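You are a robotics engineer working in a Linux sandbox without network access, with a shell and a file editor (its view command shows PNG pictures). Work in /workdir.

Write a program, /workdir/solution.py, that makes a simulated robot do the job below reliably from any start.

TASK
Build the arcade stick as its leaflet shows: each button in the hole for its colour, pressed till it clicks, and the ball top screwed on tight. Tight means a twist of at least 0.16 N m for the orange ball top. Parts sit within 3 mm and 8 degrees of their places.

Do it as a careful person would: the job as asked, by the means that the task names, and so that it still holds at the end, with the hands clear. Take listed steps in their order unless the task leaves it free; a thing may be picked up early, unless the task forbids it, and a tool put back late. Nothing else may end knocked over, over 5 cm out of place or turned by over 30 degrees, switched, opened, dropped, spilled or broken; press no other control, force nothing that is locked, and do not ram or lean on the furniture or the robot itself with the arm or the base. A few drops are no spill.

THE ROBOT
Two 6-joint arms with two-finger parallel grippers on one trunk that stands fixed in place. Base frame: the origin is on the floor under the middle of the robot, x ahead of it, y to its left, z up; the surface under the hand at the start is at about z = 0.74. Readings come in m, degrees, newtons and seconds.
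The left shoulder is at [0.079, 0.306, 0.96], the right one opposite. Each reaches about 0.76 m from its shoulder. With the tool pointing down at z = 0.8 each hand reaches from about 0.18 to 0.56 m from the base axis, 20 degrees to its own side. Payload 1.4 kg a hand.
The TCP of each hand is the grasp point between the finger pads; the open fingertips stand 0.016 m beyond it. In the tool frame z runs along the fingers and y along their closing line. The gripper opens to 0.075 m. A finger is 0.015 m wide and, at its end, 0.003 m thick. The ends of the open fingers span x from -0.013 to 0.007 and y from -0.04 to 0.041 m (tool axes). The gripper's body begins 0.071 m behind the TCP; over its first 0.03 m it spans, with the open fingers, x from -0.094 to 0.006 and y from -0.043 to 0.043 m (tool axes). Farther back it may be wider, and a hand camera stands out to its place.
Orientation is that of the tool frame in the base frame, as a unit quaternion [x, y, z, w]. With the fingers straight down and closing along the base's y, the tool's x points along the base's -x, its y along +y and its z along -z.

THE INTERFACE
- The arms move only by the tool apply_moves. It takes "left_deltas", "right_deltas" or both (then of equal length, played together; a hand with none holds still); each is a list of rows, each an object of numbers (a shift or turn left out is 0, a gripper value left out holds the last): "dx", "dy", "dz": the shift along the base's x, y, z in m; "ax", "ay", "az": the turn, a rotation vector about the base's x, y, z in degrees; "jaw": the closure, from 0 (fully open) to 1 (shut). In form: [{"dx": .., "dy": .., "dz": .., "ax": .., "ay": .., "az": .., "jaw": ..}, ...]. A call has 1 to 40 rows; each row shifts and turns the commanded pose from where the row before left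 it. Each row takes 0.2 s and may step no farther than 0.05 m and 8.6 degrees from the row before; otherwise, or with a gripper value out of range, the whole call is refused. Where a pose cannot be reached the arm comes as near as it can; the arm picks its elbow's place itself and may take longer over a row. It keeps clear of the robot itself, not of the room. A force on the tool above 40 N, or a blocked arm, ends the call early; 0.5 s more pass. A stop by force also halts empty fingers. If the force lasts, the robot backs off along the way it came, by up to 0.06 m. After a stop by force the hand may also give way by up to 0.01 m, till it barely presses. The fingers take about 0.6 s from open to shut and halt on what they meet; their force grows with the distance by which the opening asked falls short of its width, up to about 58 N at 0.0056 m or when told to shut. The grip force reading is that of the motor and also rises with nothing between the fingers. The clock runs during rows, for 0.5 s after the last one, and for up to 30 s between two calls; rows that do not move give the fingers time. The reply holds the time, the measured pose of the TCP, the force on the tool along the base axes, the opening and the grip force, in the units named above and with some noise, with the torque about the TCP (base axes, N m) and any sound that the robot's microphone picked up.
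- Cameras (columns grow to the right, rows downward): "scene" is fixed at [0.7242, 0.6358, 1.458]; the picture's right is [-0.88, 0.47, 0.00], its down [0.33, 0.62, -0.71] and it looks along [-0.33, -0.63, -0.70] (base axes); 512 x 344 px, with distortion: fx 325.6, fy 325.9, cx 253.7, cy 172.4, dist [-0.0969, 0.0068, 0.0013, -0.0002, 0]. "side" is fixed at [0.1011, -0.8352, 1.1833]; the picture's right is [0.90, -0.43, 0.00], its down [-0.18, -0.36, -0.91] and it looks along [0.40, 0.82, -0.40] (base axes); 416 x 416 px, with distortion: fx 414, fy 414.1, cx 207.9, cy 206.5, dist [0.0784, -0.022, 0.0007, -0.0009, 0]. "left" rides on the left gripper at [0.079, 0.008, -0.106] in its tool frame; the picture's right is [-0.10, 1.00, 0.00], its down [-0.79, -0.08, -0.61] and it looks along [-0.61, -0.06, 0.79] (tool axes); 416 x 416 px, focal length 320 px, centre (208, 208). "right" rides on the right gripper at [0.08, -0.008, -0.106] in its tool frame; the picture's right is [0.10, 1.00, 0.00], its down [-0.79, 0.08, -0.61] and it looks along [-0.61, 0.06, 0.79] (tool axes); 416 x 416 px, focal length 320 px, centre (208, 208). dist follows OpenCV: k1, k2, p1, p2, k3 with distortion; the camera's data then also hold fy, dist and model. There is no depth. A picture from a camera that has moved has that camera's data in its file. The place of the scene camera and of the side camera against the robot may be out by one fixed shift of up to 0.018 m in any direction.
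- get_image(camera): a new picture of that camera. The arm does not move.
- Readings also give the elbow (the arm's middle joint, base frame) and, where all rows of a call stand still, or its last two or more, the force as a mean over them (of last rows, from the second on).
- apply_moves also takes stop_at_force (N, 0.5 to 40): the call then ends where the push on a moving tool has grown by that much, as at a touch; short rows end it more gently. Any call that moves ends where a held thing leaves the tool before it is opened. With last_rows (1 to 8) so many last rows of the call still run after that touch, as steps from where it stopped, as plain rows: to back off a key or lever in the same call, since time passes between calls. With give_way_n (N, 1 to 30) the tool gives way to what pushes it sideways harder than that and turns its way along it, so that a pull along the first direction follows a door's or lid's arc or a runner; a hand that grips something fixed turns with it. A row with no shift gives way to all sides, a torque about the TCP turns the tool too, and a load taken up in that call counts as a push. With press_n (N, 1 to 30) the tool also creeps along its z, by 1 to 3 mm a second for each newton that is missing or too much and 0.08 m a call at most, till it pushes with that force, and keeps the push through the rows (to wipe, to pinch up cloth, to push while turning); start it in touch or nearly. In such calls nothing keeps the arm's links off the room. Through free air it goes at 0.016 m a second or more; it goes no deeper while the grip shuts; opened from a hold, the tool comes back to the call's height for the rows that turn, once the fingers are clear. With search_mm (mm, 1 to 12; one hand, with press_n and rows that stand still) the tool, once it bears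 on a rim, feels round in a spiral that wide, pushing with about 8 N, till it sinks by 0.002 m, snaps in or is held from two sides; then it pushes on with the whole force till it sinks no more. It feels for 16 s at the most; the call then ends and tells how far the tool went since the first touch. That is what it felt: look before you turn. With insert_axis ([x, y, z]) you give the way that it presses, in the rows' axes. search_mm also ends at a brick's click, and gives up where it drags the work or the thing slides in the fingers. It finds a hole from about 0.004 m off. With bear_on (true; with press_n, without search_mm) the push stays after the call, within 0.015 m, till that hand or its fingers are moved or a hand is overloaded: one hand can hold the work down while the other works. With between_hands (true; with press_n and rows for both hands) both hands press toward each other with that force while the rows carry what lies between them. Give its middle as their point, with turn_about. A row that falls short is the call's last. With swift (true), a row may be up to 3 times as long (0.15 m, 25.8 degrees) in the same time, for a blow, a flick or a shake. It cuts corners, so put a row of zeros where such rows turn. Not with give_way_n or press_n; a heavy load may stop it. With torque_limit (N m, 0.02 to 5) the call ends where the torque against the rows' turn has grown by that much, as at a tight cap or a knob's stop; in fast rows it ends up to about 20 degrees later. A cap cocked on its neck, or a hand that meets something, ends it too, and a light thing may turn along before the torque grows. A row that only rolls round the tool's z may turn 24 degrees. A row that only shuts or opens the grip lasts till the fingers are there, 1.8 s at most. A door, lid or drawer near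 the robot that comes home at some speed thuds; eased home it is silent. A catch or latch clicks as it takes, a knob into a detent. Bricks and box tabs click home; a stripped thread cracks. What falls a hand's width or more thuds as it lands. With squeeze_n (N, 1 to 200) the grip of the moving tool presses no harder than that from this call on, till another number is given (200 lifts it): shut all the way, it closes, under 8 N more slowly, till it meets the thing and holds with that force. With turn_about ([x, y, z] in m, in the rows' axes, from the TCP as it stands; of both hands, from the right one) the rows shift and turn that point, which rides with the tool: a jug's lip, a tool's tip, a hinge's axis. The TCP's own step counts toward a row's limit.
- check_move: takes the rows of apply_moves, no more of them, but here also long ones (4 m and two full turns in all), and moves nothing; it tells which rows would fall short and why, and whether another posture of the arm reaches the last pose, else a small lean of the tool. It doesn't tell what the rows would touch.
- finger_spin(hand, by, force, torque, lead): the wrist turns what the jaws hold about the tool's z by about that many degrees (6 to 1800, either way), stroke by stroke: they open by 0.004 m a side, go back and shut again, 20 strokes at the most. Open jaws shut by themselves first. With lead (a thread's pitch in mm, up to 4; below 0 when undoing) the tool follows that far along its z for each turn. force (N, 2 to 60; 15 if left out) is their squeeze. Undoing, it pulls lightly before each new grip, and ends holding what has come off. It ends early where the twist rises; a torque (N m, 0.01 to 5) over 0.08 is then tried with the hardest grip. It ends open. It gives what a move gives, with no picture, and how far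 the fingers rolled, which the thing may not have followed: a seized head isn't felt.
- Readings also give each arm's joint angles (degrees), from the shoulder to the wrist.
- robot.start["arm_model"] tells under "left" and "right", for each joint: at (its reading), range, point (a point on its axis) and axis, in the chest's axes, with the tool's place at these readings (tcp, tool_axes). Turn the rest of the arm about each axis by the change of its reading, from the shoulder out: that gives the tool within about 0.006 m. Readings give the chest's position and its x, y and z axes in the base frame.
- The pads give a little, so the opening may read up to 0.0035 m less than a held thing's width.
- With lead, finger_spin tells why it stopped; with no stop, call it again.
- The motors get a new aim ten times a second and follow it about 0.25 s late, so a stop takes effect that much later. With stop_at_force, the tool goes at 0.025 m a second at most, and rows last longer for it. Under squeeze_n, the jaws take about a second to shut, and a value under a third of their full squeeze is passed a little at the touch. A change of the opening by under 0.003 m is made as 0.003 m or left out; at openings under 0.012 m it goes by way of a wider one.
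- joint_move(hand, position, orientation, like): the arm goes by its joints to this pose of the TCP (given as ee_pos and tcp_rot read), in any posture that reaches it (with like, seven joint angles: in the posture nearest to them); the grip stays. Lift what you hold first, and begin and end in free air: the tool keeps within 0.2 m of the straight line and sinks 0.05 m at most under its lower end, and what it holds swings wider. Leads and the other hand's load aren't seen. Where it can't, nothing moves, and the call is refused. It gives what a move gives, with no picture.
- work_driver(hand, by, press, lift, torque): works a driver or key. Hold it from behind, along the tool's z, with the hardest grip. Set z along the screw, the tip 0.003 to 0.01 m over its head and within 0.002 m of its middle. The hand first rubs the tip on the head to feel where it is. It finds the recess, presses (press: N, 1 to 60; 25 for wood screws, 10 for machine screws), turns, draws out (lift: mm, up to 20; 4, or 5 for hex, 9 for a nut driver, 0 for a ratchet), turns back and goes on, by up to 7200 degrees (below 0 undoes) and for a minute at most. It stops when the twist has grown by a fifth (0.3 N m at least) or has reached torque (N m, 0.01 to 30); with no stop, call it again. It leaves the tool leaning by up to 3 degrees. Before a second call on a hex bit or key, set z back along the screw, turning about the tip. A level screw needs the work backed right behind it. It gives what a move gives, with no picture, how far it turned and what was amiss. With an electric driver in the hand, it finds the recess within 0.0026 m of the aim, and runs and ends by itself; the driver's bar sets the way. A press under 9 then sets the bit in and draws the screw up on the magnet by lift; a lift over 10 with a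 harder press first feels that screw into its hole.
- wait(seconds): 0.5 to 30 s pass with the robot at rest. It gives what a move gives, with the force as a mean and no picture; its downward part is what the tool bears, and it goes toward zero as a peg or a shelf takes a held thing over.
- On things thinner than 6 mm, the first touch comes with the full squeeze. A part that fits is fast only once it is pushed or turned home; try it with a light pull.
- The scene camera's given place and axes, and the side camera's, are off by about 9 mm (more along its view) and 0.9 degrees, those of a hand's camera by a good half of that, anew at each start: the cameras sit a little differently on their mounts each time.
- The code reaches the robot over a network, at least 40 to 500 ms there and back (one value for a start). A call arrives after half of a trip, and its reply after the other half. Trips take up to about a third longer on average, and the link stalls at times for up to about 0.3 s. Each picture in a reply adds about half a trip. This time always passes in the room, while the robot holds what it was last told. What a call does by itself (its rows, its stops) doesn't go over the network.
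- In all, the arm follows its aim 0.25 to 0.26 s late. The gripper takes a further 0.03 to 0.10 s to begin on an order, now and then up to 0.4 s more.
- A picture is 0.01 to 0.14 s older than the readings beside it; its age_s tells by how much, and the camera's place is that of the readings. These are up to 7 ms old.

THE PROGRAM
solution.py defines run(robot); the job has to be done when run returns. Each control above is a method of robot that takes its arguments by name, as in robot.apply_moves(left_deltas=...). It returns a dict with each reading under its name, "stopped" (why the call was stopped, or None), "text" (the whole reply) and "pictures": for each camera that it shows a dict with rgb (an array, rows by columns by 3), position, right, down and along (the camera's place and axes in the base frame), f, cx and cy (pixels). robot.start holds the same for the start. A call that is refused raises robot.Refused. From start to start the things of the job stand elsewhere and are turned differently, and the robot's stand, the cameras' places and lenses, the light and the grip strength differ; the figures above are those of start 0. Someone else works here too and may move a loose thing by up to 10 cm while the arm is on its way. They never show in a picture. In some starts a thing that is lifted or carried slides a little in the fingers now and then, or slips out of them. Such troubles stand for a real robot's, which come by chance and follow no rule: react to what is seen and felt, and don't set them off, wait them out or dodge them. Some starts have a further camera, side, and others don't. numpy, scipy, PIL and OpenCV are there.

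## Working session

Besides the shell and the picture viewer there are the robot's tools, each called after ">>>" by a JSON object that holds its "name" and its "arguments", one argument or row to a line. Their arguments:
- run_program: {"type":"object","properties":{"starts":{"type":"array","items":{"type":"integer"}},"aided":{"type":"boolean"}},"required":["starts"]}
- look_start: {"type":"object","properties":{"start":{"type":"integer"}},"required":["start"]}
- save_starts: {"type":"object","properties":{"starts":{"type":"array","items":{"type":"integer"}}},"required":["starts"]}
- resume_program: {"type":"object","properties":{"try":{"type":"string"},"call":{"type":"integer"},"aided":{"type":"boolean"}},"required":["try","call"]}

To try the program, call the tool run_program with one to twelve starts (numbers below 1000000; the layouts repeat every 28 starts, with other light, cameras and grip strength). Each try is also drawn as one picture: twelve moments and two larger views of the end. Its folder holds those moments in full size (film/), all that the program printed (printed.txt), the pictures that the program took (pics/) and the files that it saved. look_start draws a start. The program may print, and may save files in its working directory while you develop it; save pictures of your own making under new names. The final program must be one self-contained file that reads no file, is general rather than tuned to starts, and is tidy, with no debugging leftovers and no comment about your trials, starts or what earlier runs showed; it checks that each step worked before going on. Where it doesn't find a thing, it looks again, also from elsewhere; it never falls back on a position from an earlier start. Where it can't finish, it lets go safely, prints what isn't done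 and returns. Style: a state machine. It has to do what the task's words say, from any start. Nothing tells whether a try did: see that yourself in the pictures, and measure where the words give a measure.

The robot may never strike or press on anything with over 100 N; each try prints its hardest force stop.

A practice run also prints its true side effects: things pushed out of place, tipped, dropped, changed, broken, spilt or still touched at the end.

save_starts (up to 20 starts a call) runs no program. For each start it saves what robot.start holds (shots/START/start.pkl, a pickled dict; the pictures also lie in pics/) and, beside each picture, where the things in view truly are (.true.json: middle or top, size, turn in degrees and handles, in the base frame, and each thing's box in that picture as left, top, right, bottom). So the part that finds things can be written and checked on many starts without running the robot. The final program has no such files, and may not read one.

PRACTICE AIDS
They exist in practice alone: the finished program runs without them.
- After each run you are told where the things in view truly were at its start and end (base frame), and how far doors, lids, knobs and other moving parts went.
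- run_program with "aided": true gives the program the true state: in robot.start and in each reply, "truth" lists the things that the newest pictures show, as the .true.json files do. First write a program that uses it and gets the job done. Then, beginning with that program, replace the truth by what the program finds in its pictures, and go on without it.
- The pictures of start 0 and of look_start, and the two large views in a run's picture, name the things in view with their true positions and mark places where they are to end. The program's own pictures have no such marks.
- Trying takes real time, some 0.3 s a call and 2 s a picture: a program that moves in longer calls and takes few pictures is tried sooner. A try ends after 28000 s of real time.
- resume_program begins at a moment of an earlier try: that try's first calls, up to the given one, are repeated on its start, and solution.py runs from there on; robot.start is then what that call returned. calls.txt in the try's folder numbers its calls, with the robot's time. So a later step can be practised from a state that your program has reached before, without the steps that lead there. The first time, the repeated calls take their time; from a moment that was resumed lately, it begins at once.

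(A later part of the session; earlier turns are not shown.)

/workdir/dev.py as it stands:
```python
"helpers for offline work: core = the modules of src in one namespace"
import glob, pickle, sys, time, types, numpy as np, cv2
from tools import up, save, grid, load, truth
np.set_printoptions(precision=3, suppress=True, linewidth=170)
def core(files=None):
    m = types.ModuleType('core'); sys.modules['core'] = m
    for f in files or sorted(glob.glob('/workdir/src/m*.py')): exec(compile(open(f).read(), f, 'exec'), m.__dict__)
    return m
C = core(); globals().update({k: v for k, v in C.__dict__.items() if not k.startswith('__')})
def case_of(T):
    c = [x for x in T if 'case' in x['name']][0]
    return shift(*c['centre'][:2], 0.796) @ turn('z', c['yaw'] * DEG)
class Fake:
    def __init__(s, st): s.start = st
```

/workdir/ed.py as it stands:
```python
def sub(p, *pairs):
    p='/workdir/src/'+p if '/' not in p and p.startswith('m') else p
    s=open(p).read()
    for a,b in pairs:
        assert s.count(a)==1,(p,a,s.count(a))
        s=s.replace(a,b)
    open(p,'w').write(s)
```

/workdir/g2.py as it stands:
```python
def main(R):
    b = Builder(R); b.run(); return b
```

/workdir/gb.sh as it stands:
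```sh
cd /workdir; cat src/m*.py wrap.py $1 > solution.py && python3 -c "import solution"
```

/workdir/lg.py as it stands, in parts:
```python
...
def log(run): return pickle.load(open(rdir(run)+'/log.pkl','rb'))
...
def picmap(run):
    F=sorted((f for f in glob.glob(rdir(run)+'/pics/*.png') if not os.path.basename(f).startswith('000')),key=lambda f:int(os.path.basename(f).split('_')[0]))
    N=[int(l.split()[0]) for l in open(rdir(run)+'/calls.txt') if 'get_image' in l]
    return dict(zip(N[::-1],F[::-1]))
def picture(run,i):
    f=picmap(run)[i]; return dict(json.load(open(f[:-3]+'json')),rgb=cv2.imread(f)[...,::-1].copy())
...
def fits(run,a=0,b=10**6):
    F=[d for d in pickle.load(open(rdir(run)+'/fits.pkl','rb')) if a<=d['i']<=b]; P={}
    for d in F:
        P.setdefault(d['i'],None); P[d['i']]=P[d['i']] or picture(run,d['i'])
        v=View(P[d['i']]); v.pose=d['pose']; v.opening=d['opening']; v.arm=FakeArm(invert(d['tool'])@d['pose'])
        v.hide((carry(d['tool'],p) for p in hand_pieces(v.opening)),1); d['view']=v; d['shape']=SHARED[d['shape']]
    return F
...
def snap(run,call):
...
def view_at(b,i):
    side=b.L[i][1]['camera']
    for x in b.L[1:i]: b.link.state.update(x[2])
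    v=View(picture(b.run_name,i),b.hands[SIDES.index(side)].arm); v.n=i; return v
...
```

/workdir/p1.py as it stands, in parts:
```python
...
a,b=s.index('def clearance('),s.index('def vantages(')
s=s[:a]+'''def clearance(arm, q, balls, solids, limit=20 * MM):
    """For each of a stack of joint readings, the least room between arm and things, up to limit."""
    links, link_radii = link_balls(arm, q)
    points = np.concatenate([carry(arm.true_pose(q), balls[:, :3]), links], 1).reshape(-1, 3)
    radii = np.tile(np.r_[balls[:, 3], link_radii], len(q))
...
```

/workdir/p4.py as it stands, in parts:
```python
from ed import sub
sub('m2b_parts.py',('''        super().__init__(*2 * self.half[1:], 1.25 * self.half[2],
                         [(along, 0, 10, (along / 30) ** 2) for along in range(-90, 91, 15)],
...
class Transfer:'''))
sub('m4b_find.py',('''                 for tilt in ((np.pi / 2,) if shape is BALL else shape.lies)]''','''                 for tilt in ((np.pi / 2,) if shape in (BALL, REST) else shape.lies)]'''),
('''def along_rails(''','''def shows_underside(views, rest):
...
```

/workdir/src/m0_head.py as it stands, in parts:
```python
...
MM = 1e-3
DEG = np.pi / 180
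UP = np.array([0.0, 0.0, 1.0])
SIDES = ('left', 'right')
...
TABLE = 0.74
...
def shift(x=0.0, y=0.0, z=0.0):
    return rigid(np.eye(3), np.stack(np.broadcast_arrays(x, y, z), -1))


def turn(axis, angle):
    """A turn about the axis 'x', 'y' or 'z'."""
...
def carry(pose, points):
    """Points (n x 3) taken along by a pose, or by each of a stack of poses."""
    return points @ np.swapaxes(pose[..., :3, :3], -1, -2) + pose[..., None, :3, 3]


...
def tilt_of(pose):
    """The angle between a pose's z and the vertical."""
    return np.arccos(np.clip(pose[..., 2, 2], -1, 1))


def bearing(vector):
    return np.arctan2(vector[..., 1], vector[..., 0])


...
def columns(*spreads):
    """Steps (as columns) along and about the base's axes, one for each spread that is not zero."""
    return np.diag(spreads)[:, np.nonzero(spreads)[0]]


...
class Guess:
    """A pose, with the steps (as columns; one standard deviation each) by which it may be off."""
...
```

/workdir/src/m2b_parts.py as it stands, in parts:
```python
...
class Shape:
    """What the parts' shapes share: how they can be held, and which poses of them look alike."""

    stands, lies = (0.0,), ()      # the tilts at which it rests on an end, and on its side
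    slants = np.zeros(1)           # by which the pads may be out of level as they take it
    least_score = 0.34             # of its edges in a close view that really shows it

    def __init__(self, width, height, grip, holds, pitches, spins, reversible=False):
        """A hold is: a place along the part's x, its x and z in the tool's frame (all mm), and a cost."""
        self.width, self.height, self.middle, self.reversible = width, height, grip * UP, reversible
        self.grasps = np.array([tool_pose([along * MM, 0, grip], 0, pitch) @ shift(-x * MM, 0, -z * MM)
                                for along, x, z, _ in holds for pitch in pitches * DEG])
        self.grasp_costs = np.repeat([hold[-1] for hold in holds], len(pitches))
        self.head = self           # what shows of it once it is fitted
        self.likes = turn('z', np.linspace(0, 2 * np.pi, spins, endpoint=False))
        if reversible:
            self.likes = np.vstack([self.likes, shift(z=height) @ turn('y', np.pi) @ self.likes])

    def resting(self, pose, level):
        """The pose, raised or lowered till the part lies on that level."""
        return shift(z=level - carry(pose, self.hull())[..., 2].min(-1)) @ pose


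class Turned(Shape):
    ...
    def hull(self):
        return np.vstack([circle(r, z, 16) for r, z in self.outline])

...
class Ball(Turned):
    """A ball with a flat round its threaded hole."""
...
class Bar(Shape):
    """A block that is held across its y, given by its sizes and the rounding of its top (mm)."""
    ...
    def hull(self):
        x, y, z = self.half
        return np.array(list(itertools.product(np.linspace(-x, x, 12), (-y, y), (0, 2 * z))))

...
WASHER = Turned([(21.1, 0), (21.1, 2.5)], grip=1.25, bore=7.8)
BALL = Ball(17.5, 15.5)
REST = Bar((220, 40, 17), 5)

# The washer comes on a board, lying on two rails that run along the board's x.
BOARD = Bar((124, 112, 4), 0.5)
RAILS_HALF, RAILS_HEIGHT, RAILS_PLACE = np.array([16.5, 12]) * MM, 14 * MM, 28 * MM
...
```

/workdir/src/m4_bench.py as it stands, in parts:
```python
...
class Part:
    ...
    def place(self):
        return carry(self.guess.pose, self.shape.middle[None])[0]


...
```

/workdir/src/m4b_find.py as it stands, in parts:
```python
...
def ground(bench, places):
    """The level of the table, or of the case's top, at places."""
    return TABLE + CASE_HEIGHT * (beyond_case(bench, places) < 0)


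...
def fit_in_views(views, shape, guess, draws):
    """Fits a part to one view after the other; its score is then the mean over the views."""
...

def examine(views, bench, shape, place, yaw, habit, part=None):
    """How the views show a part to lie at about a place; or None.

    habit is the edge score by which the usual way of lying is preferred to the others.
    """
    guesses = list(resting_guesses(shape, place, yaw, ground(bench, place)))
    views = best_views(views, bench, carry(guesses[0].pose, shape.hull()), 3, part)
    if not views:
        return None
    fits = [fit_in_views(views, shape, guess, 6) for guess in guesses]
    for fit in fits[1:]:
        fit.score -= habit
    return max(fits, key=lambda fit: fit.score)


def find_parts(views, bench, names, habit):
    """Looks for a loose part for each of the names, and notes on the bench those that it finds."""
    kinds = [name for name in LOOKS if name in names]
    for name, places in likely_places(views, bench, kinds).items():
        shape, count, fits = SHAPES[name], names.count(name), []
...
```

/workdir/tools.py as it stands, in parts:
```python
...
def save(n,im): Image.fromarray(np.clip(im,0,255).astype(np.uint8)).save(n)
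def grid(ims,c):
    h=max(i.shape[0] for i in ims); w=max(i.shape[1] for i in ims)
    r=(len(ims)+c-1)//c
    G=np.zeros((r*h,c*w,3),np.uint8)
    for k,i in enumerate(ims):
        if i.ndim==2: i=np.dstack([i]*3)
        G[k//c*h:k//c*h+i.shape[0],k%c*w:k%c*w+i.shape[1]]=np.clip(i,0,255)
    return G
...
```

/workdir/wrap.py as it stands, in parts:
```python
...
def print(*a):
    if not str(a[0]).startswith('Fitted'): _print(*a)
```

```bash
cd /workdir; cat src/m3_plan.py | sed -n 95,296p
```

```text
        for pair in zip(detours(arm, start), detours(arm, goal)):
            for k, q in enumerate(pair):
                if arm.slack(q) > DEG and (own := route_to(q, trees[k])):
                    trees[k].append(own + [q])
                    if other := route_to(q, trees[1 - k]):
                        return (own + [q] + other[::-1])[::1 - 2 * k]
        return None

    route = [start, goal] if free(start, goal) else corners()
    if route is None:
        return None
    path = []
    while len(route) > 1:
        skip = next((k for k in range(len(route) - 1, 1, -1) if free(route[0], route[k])), 1)
        path += list(between(route[0], route[skip], 2.5 * margin))
        route = route[skip:]


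def vantages(arm, balls, solids, target, nearest, count, seed):
    """Tool poses, unlike each other, from which the camera sees the target from close by."""
    rng, n = np.random.default_rng(seed), 4000
    headings = bearing(target - arm.chain.base) + rng.uniform(-80, 80, n) * DEG
    tools = (tool_pose(np.zeros(3), headings, rng.uniform(-35, 40, n) * DEG)
             @ turn('x', rng.uniform(-15, 15, n) * DEG))
    cameras, distances = tools @ arm.mount(), nearest + rng.uniform(0, 0.6, n) ** 2
    aims = unit(cameras[:, :3, 2] - 0.3 * cameras[:, :3, 1])
    tools[:, :3, 3] = (target + rng.normal(size=(n, 3)) * [1, 1, 0] * distances[:, None] / 10
                       - aims * distances[:, None] - cameras[:, :3, 3])
    q = arm.joints_for(tools)
    good = np.flatnonzero((arm.slack(q) > 4 * DEG) & (aims[:, 2] < -0.4))
    nearest_first, good = good[np.argsort(distances[good])], []
    for batch in np.array_split(nearest_first, len(nearest_first) // 400 + 1) if len(nearest_first) else []:
        batch = batch[clearance(arm, q[batch], balls, solids, 40 * MM) > 35 * MM]
        rays = target - aims[batch, None] * np.linspace(35 * MM, distances[batch], 10).T[..., None]
        good += list(batch[np.min([solid.distance(rays) for solid in solids], (0, 2)) > 0])
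        if len(good) > 120:
            break
    if not good:
        return []
    q = q[good] * [3, 2, 2, 1, 1.5, 0.7]
    chosen = [length(q - q.mean(0)).argmin()]
    while len(chosen) < min(count, len(q)):
        chosen.append(length(q[:, None] - q[chosen]).min(1).argmax())
    return list(tools[good][chosen])


# ---------------------------------------------------------------------------------------------
# Choosing how to move a part

HOVER = 50 * MM
TRANSFER_COST = 5.0
HEADING_STEP = 4 * DEG


def on_table(pose):
    return pose[..., 2, 3] < TABLE + CASE_HEIGHT - 12 * MM


def on_rails(washer):
    return abs(washer[2, 3] - TABLE - RAILS_HEIGHT) < 6 * MM


def way_up(tool):
    """The direction in which the hand comes to a part and leaves: over the case, straight up."""
    return unit(UP - tool[..., :3, 2] * on_table(tool)[..., None])


def posture_costs(arm, tools, opening, solids, care=0.0):
    """What speaks against each of a stack of tool poses; care is the extra weight of their lean."""
    costs = np.full(len(tools), np.inf)
    index = np.flatnonzero(tilt_of(tools) > np.pi - 64 * DEG)
    if len(index):
        index = index[arm.slack(arm.joints_for(tools[index])) > DEG]
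    if not len(index):
        return costs
    rises = way_up(tools[index]) * np.array([0, 0.4, 1])[:, None, None] * HOVER
    q = arm.joints_for(rigid(np.eye(3), rises) @ tools[index])
    slack = arm.slack(q).min(0)
    room = clearance(arm, q.reshape(-1, 6), hand_balls(arm, opening), solids, 12 * MM).reshape(3, -1).min(0)
    lean = np.pi - tilt_of(tools[index])
    costs[index] = (9 * np.maximum(1 - slack / (9 * DEG), 0) ** 4 + 8 * (1 - room / (12 * MM)) ** 2
                    + (lean / (40 * DEG)) ** 2 + care * (lean / (30 * DEG)) ** 2
                    + ((q[0, :, 4] - np.pi / 2) / (45 * DEG)) ** 2 + (q[0, :, 5] / (100 * DEG)) ** 2
                    + np.where((room < -0.5 * MM) | (slack < 0), np.inf, 0))
    for pose in arm.shunned:
        costs += 6 * (length(step_between(pose, tools) / np.repeat([30 * MM, 20 * DEG], 3)) < 1)
    return costs


def holding_costs(arm, shape, pose, solids, care=0.0):
    """For each grasp, what speaks against holding a part so at this pose, and the tool's pose."""
    racked = shape is WASHER and on_rails(pose)
    if isinstance(shape, Turned) and not racked:
        favoured = UP if 45 * DEG < tilt_of(pose) < 135 * DEG else pose[:3, 3] - arm.chain.base
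        pose = pose @ turn('z', bearing(favoured @ pose[:3, :3]))
    slants = shape.slants if on_table(pose) else np.zeros(1)
    slanted = shift(*shape.middle) @ turn('x', slants) @ shift(*-shape.middle)
    tools = ((pose @ shape.likes)[:, None] @ slanted).reshape(-1, 1, 4, 4) @ shape.grasps
    costs = posture_costs(arm, tools.reshape(-1, 4, 4), shape.width + FINGER_ROOM, solids, care)
    costs = costs.reshape(tools.shape[:2]) + np.tile(abs(slants) / (2 * DEG), len(shape.likes))[:, None]
    if racked:         # the pads must not pinch the rails' corners along with the washer
        costs += np.maximum(abs(tools[..., :2, 1] @ pose[:2, :2]) @ RAILS_HALF - 16 * MM, 0) / (0.2 * MM)
    best = costs.argmin(0), np.arange(len(shape.grasps))
    return costs[best], tools[best]


def grasp_costs(arm, shape):
    """What speaks against each grasp, wherever the part is."""
    balls = hand_balls(arm, shape.width + FINGER_ROOM)
    room = [solid.distance(carry(shape.grasps, balls[:, :3])) - balls[:, 3] for solid in shape.solids(np.eye(4))]
    return np.where(np.min(room, (0, 2)) > 0, shape.grasp_costs, np.inf)


@dataclass
class Transfer:
    """One arm takes a part with the tool at a pose, and brings it to a spot or else to its seat."""
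    cost: float
    arm: Arm
    take: np.ndarray
    spot: np.ndarray


def plan_transfer(arms, step, pose, seat, find_spots, solids, direct=True):
    """The first transfer on the cheapest way from where a part is to its seat.

    The way may lead over spots: poses at which the part is set down and taken anew. Unless
    direct is true, it has to lead over one at which the part stands upright.
    """
    shape = step.shape

    def options(pose, care=0.0):
        costs, tools = zip(*(holding_costs(arm, shape, pose, solids, care) for arm in arms))
        return np.concatenate(costs), np.concatenate(tools)

    taking, takes = options(pose)
    grasping = np.concatenate([grasp_costs(arm, shape) for arm in arms])
    seating = options(seat, step.care)[0] + grasping
    onward, goals = seating + (0 if direct else np.inf), np.full(len(seating), -1)
    spots = find_spots() if (taking + onward).min() > taking.min() + seating.min() + TRANSFER_COST + 1 else []
    if spots:
        resting = np.array([options(spot)[0] for spot in spots])
        trusted = np.array([[direct or tilt_of(spot) < DEG] for spot in spots])
        for _ in range(3):
            remaining = (resting + np.where(trusted, np.minimum(seating, onward), onward)).min(1)
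            by_spot = resting + grasping + TRANSFER_COST + remaining[:, None]
            better = by_spot.min(0) < onward
            onward[better], goals[better] = by_spot.min(0)[better], by_spot.argmin(0)[better]
    k = (taking + onward).argmin()
    return Transfer(taking[k] + onward[k], arms[k // len(shape.grasps)], takes[k],
                    spots[goals[k]] if goals[k] >= 0 else None)


def plan_delivery(arm, part, goals, solids, care=0.0):
    """The best pose of the tool at which the part that it holds is at one of the goals; or None."""
    likes = part.shape.likes
    if isinstance(part.shape, Turned):
        likes = (likes[:, None] @ turn('z', np.arange(5) * 3 * DEG)).reshape(-1, 4, 4)
    tools = (np.reshape(goals, (-1, 1, 4, 4)) @ likes @ invert(part.guess.pose)).reshape(-1, 4, 4)
    costs = posture_costs(arm, tools, part.shape.width + FINGER_ROOM, solids, care)
    return tools[costs.argmin()] if np.isfinite(costs).any() else None


def tools_about(arm, point, beyond, pitches):
    """Tool poses (pitches x headings, clockwise) that have a point so far beyond their TCP."""
    headings = bearing(point - arm.chain.base) + np.arange(27, -28, -1) * HEADING_STEP
    return tool_pose(point, headings, np.array(pitches)[:, None] * DEG) @ shift(z=-beyond)


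def plan_touch(arms, point, beyond, opening, solids):
    """The arm and the tool's pose, as upright as may be, with which to get at a point; or None.

    The first of the arms is preferred.
    """
    plans = []
    for arm in arms:
        tools = tools_about(arm, point, beyond, range(-30, 61, 5))[:, ::3].reshape(-1, 4, 4)
        costs = posture_costs(arm, tools, opening, solids, care=2) + 2 * (arm is not arms[0])
        plans += [(costs.min(), arm, tools[costs.argmin()])] * bool(np.isfinite(costs).any())
    return min(plans, key=lambda plan: plan[0])[1:] if plans else None


def plan_stroke(arms, centre, opening, solids):
    """The arm and the tool's poses for the best clockwise stroke round a ball; or None."""
    plans = []
    for arm in arms:
        for tools in tools_about(arm, centre, 7 * MM, range(-12, 50, 6)):
            costs = posture_costs(arm, tools, opening, solids)
            runs, _ = ndimage.label(costs < 5.5)
            run = runs == np.bincount(runs, runs > 0).argmax()
            if runs.any() and run.sum() > 8:
                plans.append((min(run.sum(), 40) / (2 + costs[run].mean()), arm, tools[run][-40:]))
    return max(plans, key=lambda plan: plan[0])[1:] if plans else None


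def dragged(case, way):
    """About where the case ends when it is slid over the table by its shaft."""
    for _ in range(8):
        lever = case[:3, :2] @ STICK
        spin = np.cross(lever, way / 8) / (0.125 ** 2 + lever @ lever)
        case = displaced(case, np.r_[way / 8 - np.cross(spin, lever), spin])
    return case
```

```bash
cd /workdir; python3 - <<'E'
from lg import *
ims=[]
for run,idx in (('036_start56',(555,557)),('036_start64',(628,630)),):
    for i in idx: im=picture(run,i)['rgb']; ims.append((255*(im/255.)**0.7).astype(np.uint8))
print([i for i in picmap('036_start58') if 1143<i<1175][::-1])
for i in sorted(i for i in picmap('036_start58') if 1143<i<1175)[3:7]:
    im=picture('036_start58',i)['rgb']; ims.append((255*(im/255.)**0.7).astype(np.uint8))
save('v/a.png',grid(ims,4))
for run,i,nm in (('036_start56',557,'washer'),('036_start64',630,'palm'),('036_start58',1160,'palm')):
    L=log(run)
    for k in range(i,i+30):
        t=[t for t in L[k][2].get('truth',[]) if nm in t['name']]
        if t: print(run,k,t[0]); break
E
```

```text
[1149, 1150, 1152, 1154, 1157, 1159, 1161, 1164, 1166, 1169, 1171, 1173]
036_start56 557 {'name': 'white dust washer', 'centre': [0.57, 0.164, 0.753], 'size': [0.042, 0.042, 0.002], 'yaw': -56.0, 'tilt': 16, 'foot_top_z': [0.744, 0.763]}
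036_start64 630 {'name': 'wooden palm rest', 'centre': [0.512, 0.159, 0.779], 'size': [0.22, 0.04, 0.017], 'yaw': 63.0, 'tilt': 16, 'foot_top_z': [0.74, 0.817]}
036_start58 1160 {'name': 'wooden palm rest', 'centre': [0.419, 0.103, 0.81], 'size': [0.22, 0.04, 0.017], 'yaw': -68.0, 'tilt': 5, 'foot_top_z': [0.793, 0.827]}
```

View /workdir/v/a.png

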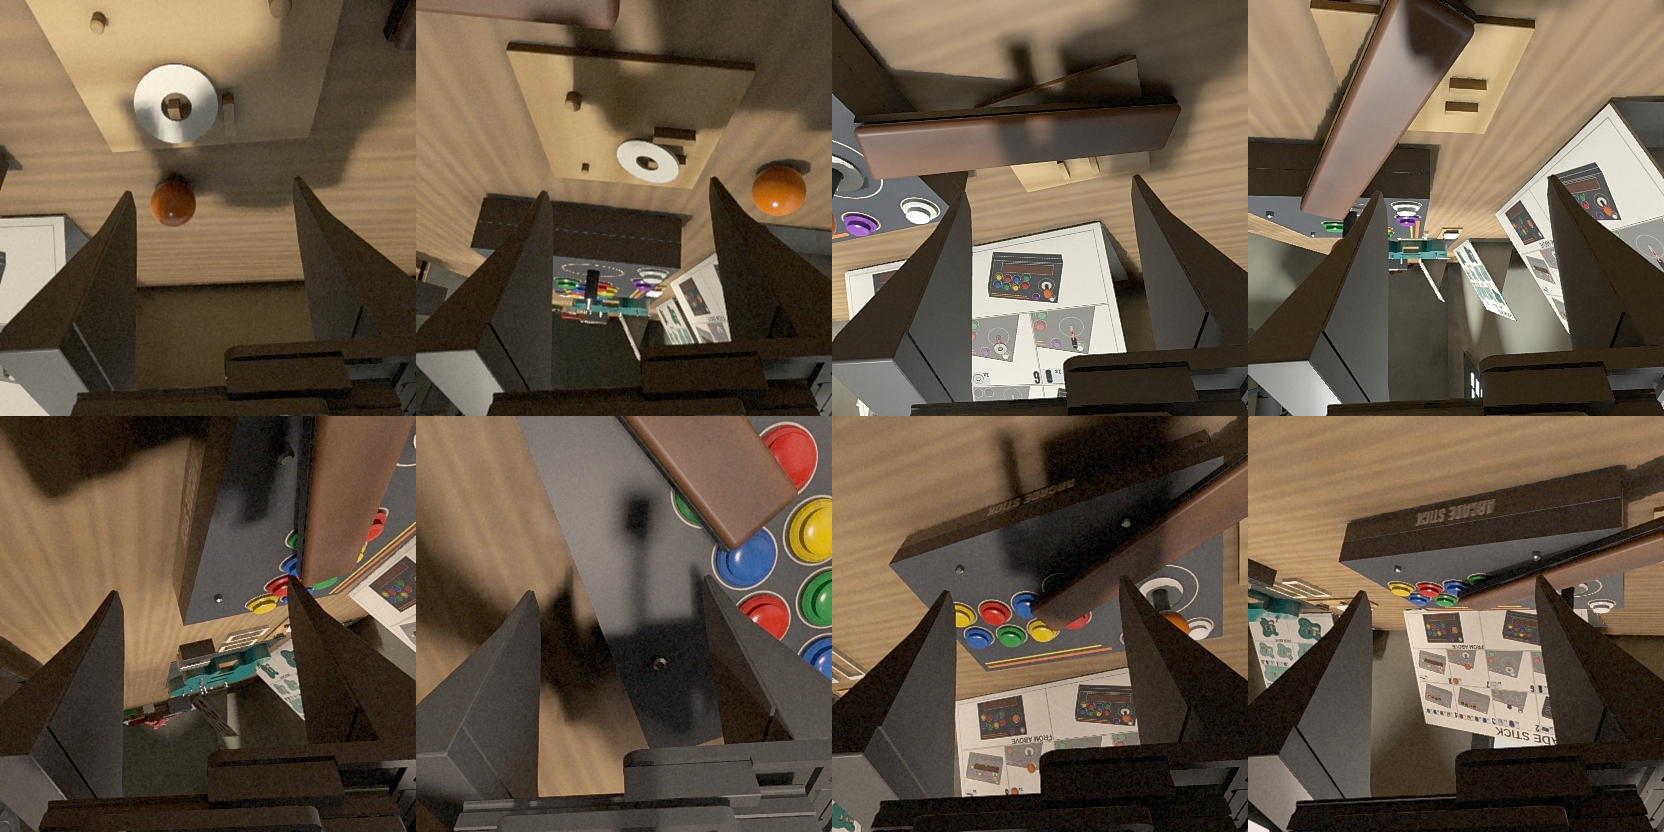

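```bash
cd /workdir; python3 - <<'E'
from ed import sub
sub('m2b_parts.py',
 ("""    stands, lies = (0.0,), ()      # the tilts at which it rests on an end, and on its side
""","""    stands, lies = (0.0,), ()      # the tilts at which it rests on an end, and on its side
    leans = ()                     # the yaws and tilts (degrees) at which it may lean on something
"""),
 ('''        """The pose, raised or lowered till the part lies on that level."""
        return shift(z=level - carry(pose, self.hull())[..., 2].min(-1)) @ pose''',
  '''        """The pose, raised or lowered till the part lies on a level, or one for each of its points."""
        return shift(z=(level - carry(pose, self.hull())[..., 2]).max(-1)) @ pose'''),
 ("BALL = Ball(17.5, 15.5)\n","WASHER.leans = list(itertools.product(range(0, 360, 45), (15, 35)))\nBALL = Ball(17.5, 15.5)\n"),
 ("REST = Bar((220, 40, 17), 5)\n","REST = Bar((220, 40, 17), 5)\nREST.leans = [(0, tilt) for tilt in range(-24, 25, 6)]\n"))
sub('m4b_find.py',
 ('''def examine(views''','''def leaning_guesses(bench, shape, place, yaw):
    """The ways in which a part that has fallen may lean on something at a place."""
    for turned, tilt in np.multiply(shape.leans, DEG):
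        pose = shift(*place) @ turn('z', yaw + turned) @ turn('y', tilt) @ shift(*-shape.middle)
        pose = shape.resting(pose, ground(bench, carry(pose, shape.hull())[:, :2]))
        yield Guess(pose, columns(6 * MM, 6 * MM, 5 * MM, 4 * DEG, 4 * DEG, 3 * DEG))


def examine(views'''),
 ('''    for fit in fits[1:]:
        fit.score -= habit
    return max(fits, key=lambda fit: fit.score)
''','''    for fit in fits[1:]:
        fit.score -= habit
    best = max(fits, key=lambda fit: fit.score)
    if 0.15 < best.score < 0.55:
        for guess in leaning_guesses(bench, shape, best.pose[:2, 3], bearing(best.pose[:3, 0])):
            fits.append(fit_in_views(views, shape, guess, 20))
            fits[-1].score -= habit + 0.08
    return max(fits, key=lambda fit: fit.score)
'''))
sub('m3_plan.py',("    return abs(washer[2, 3] - TABLE - RAILS_HEIGHT) < 6 * MM\n","    return abs(washer[2, 3] - TABLE - RAILS_HEIGHT) < 6 * MM and tilt_of(washer) < 5 * DEG\n"))
E
cat dev.py | head -30
cat > t69.py <<'E'
from lg import *
import time
def tru(L,i,nm):
    for k in range(i,i+30):
        t=[t for t in L[k][2].get('truth',[]) if nm in t['name']]
        if t: return t[0]['centre'],t[0]['yaw'],t[0]['tilt']
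def show(shape,f): return (carry(f.pose,np.array([[0,0,shape.height/2]]))[0].round(3), round(bearing(f.pose[:3,0])/DEG), round(tilt_of(f.pose)/DEG), round(f.score,2))
for run,a,z,name,nm in (('036_start56',564,575,'dust washer','washer'),('036_start56',586,596,'dust washer','washer'),('036_start64',637,654,'palm rest','palm'),('036_start64',665,684,'palm rest','palm'),('036_start58',1150,1175,'palm rest','palm'),('036_start58',1175,1230,'palm rest','palm')):
    b=snap(run,a); idx=[i for i in sorted(picmap(run)) if a<i<=z and b.L[i][1]['camera'] in SIDES]
    V=[view_at(b,i) for i in idx]; V=V[-4:] if z-a<30 else V; b.bench.loose=[p for p in b.bench.loose if p.name!=name]
    t0=time.time(); find_parts(V,b.bench,[name],0.04)
    print(run,idx[-4:],'truth',tru(b.L,a,nm),'->',[show(p.shape,p.guess) for p in b.bench.loose if p.name==name],'%.0fs'%(time.time()-t0))
for run,idx,name,nm in (('036_start56',(555,557),'dust washer','washer'),('036_start56',(577,579),'dust washer','washer'),('036_start64',(628,630),'palm rest','palm'),('036_start64',(656,658),'palm rest','palm')):
    b=snap(run,idx[0]); V=[view_at(b,i) for i in idx]; p=[p for p in b.bench.loose if p.name==name][0]
    f=examine(V,b.bench,p.shape,p.place[:2],bearing(p.guess.pose[:3,0]),0.04,p)
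    print('study',run,idx,tru(b.L,idx[0],nm),f and show(p.shape,f))
E
python3 t69.py
```

```text
"helpers for offline work: core = the modules of src in one namespace"
import glob, pickle, sys, time, types, numpy as np, cv2
from tools import up, save, grid, load, truth
np.set_printoptions(precision=3, suppress=True, linewidth=170)
def core(files=None):
    m = types.ModuleType('core'); sys.modules['core'] = m
    for f in files or sorted(glob.glob('/workdir/src/m*.py')): exec(compile(open(f).read(), f, 'exec'), m.__dict__)
    return m
C = core(); globals().update({k: v for k, v in C.__dict__.items() if not k.startswith('__')})
def case_of(T):
    c = [x for x in T if 'case' in x['name']][0]
    return shift(*c['centre'][:2], 0.796) @ turn('z', c['yaw'] * DEG)
class Fake:
    def __init__(s, st): s.start = st
036_start56 [567, 569, 572, 575] truth ([0.57, 0.164, 0.753], -56.0, 16) -> [(array([0.568, 0.163, 0.752]), -180, 16, np.float64(0.63))] 2s
036_start56 [589, 591, 594, 596] truth ([0.57, 0.164, 0.753], -56.0, 16) -> [(array([0.568, 0.163, 0.752]), -180, 16, np.float64(0.6))] 2s
036_start64 [647, 649, 652, 654] truth ([0.512, 0.159, 0.779], 63.0, 16) -> [(array([0.513, 0.158, 0.778]), 63, 16, np.float64(0.5))] 3s
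036_start64 [676, 678, 681, 684] truth ([0.512, 0.159, 0.779], 63.0, 16) -> [(array([0.512, 0.158, 0.78 ]), 63, 16, np.float64(0.51))] 2s
036_start58 [1169, 1171, 1173, 1175] truth ([0.419, 0.103, 0.81], -68.0, 5) -> [] 4s
036_start58 [1220, 1222, 1224, 1229] truth ([0.419, 0.103, 0.81], -68.0, 5) -> [(array([0.424, 0.104, 0.804]), 115, 0, np.float64(0.44))] 5s
study 036_start56 (555, 557) ([0.57, 0.164, 0.753], -56.0, 16) (array([0.568, 0.163, 0.752]), -134, 17, np.float64(0.57))
study 036_start56 (577, 579) ([0.57, 0.164, 0.753], -56.0, 16) (array([0.568, 0.163, 0.753]), -180, 17, np.float64(0.48))
study 036_start64 (628, 630) ([0.512, 0.159, 0.779], 63.0, 16) (array([0.516, 0.159, 0.78 ]), 63, 18, np.float64(0.5))
study 036_start64 (656, 658) ([0.512, 0.159, 0.779], 63.0, 16) (array([0.542, 0.155, 0.749]), 75, 0, np.float64(0.16))
```

```bash
cd /workdir; python3 - <<'E'
from ed import sub
sub('m3_plan.py',("favoured = UP if 45 * DEG < tilt_of(pose) < 135 * DEG else","favoured = UP if np.sin(tilt_of(pose)) > 0.14 else"))
E
cp -r src old/src_ctx10a; sh gb.sh g2.py
```

```text
(no output)
```

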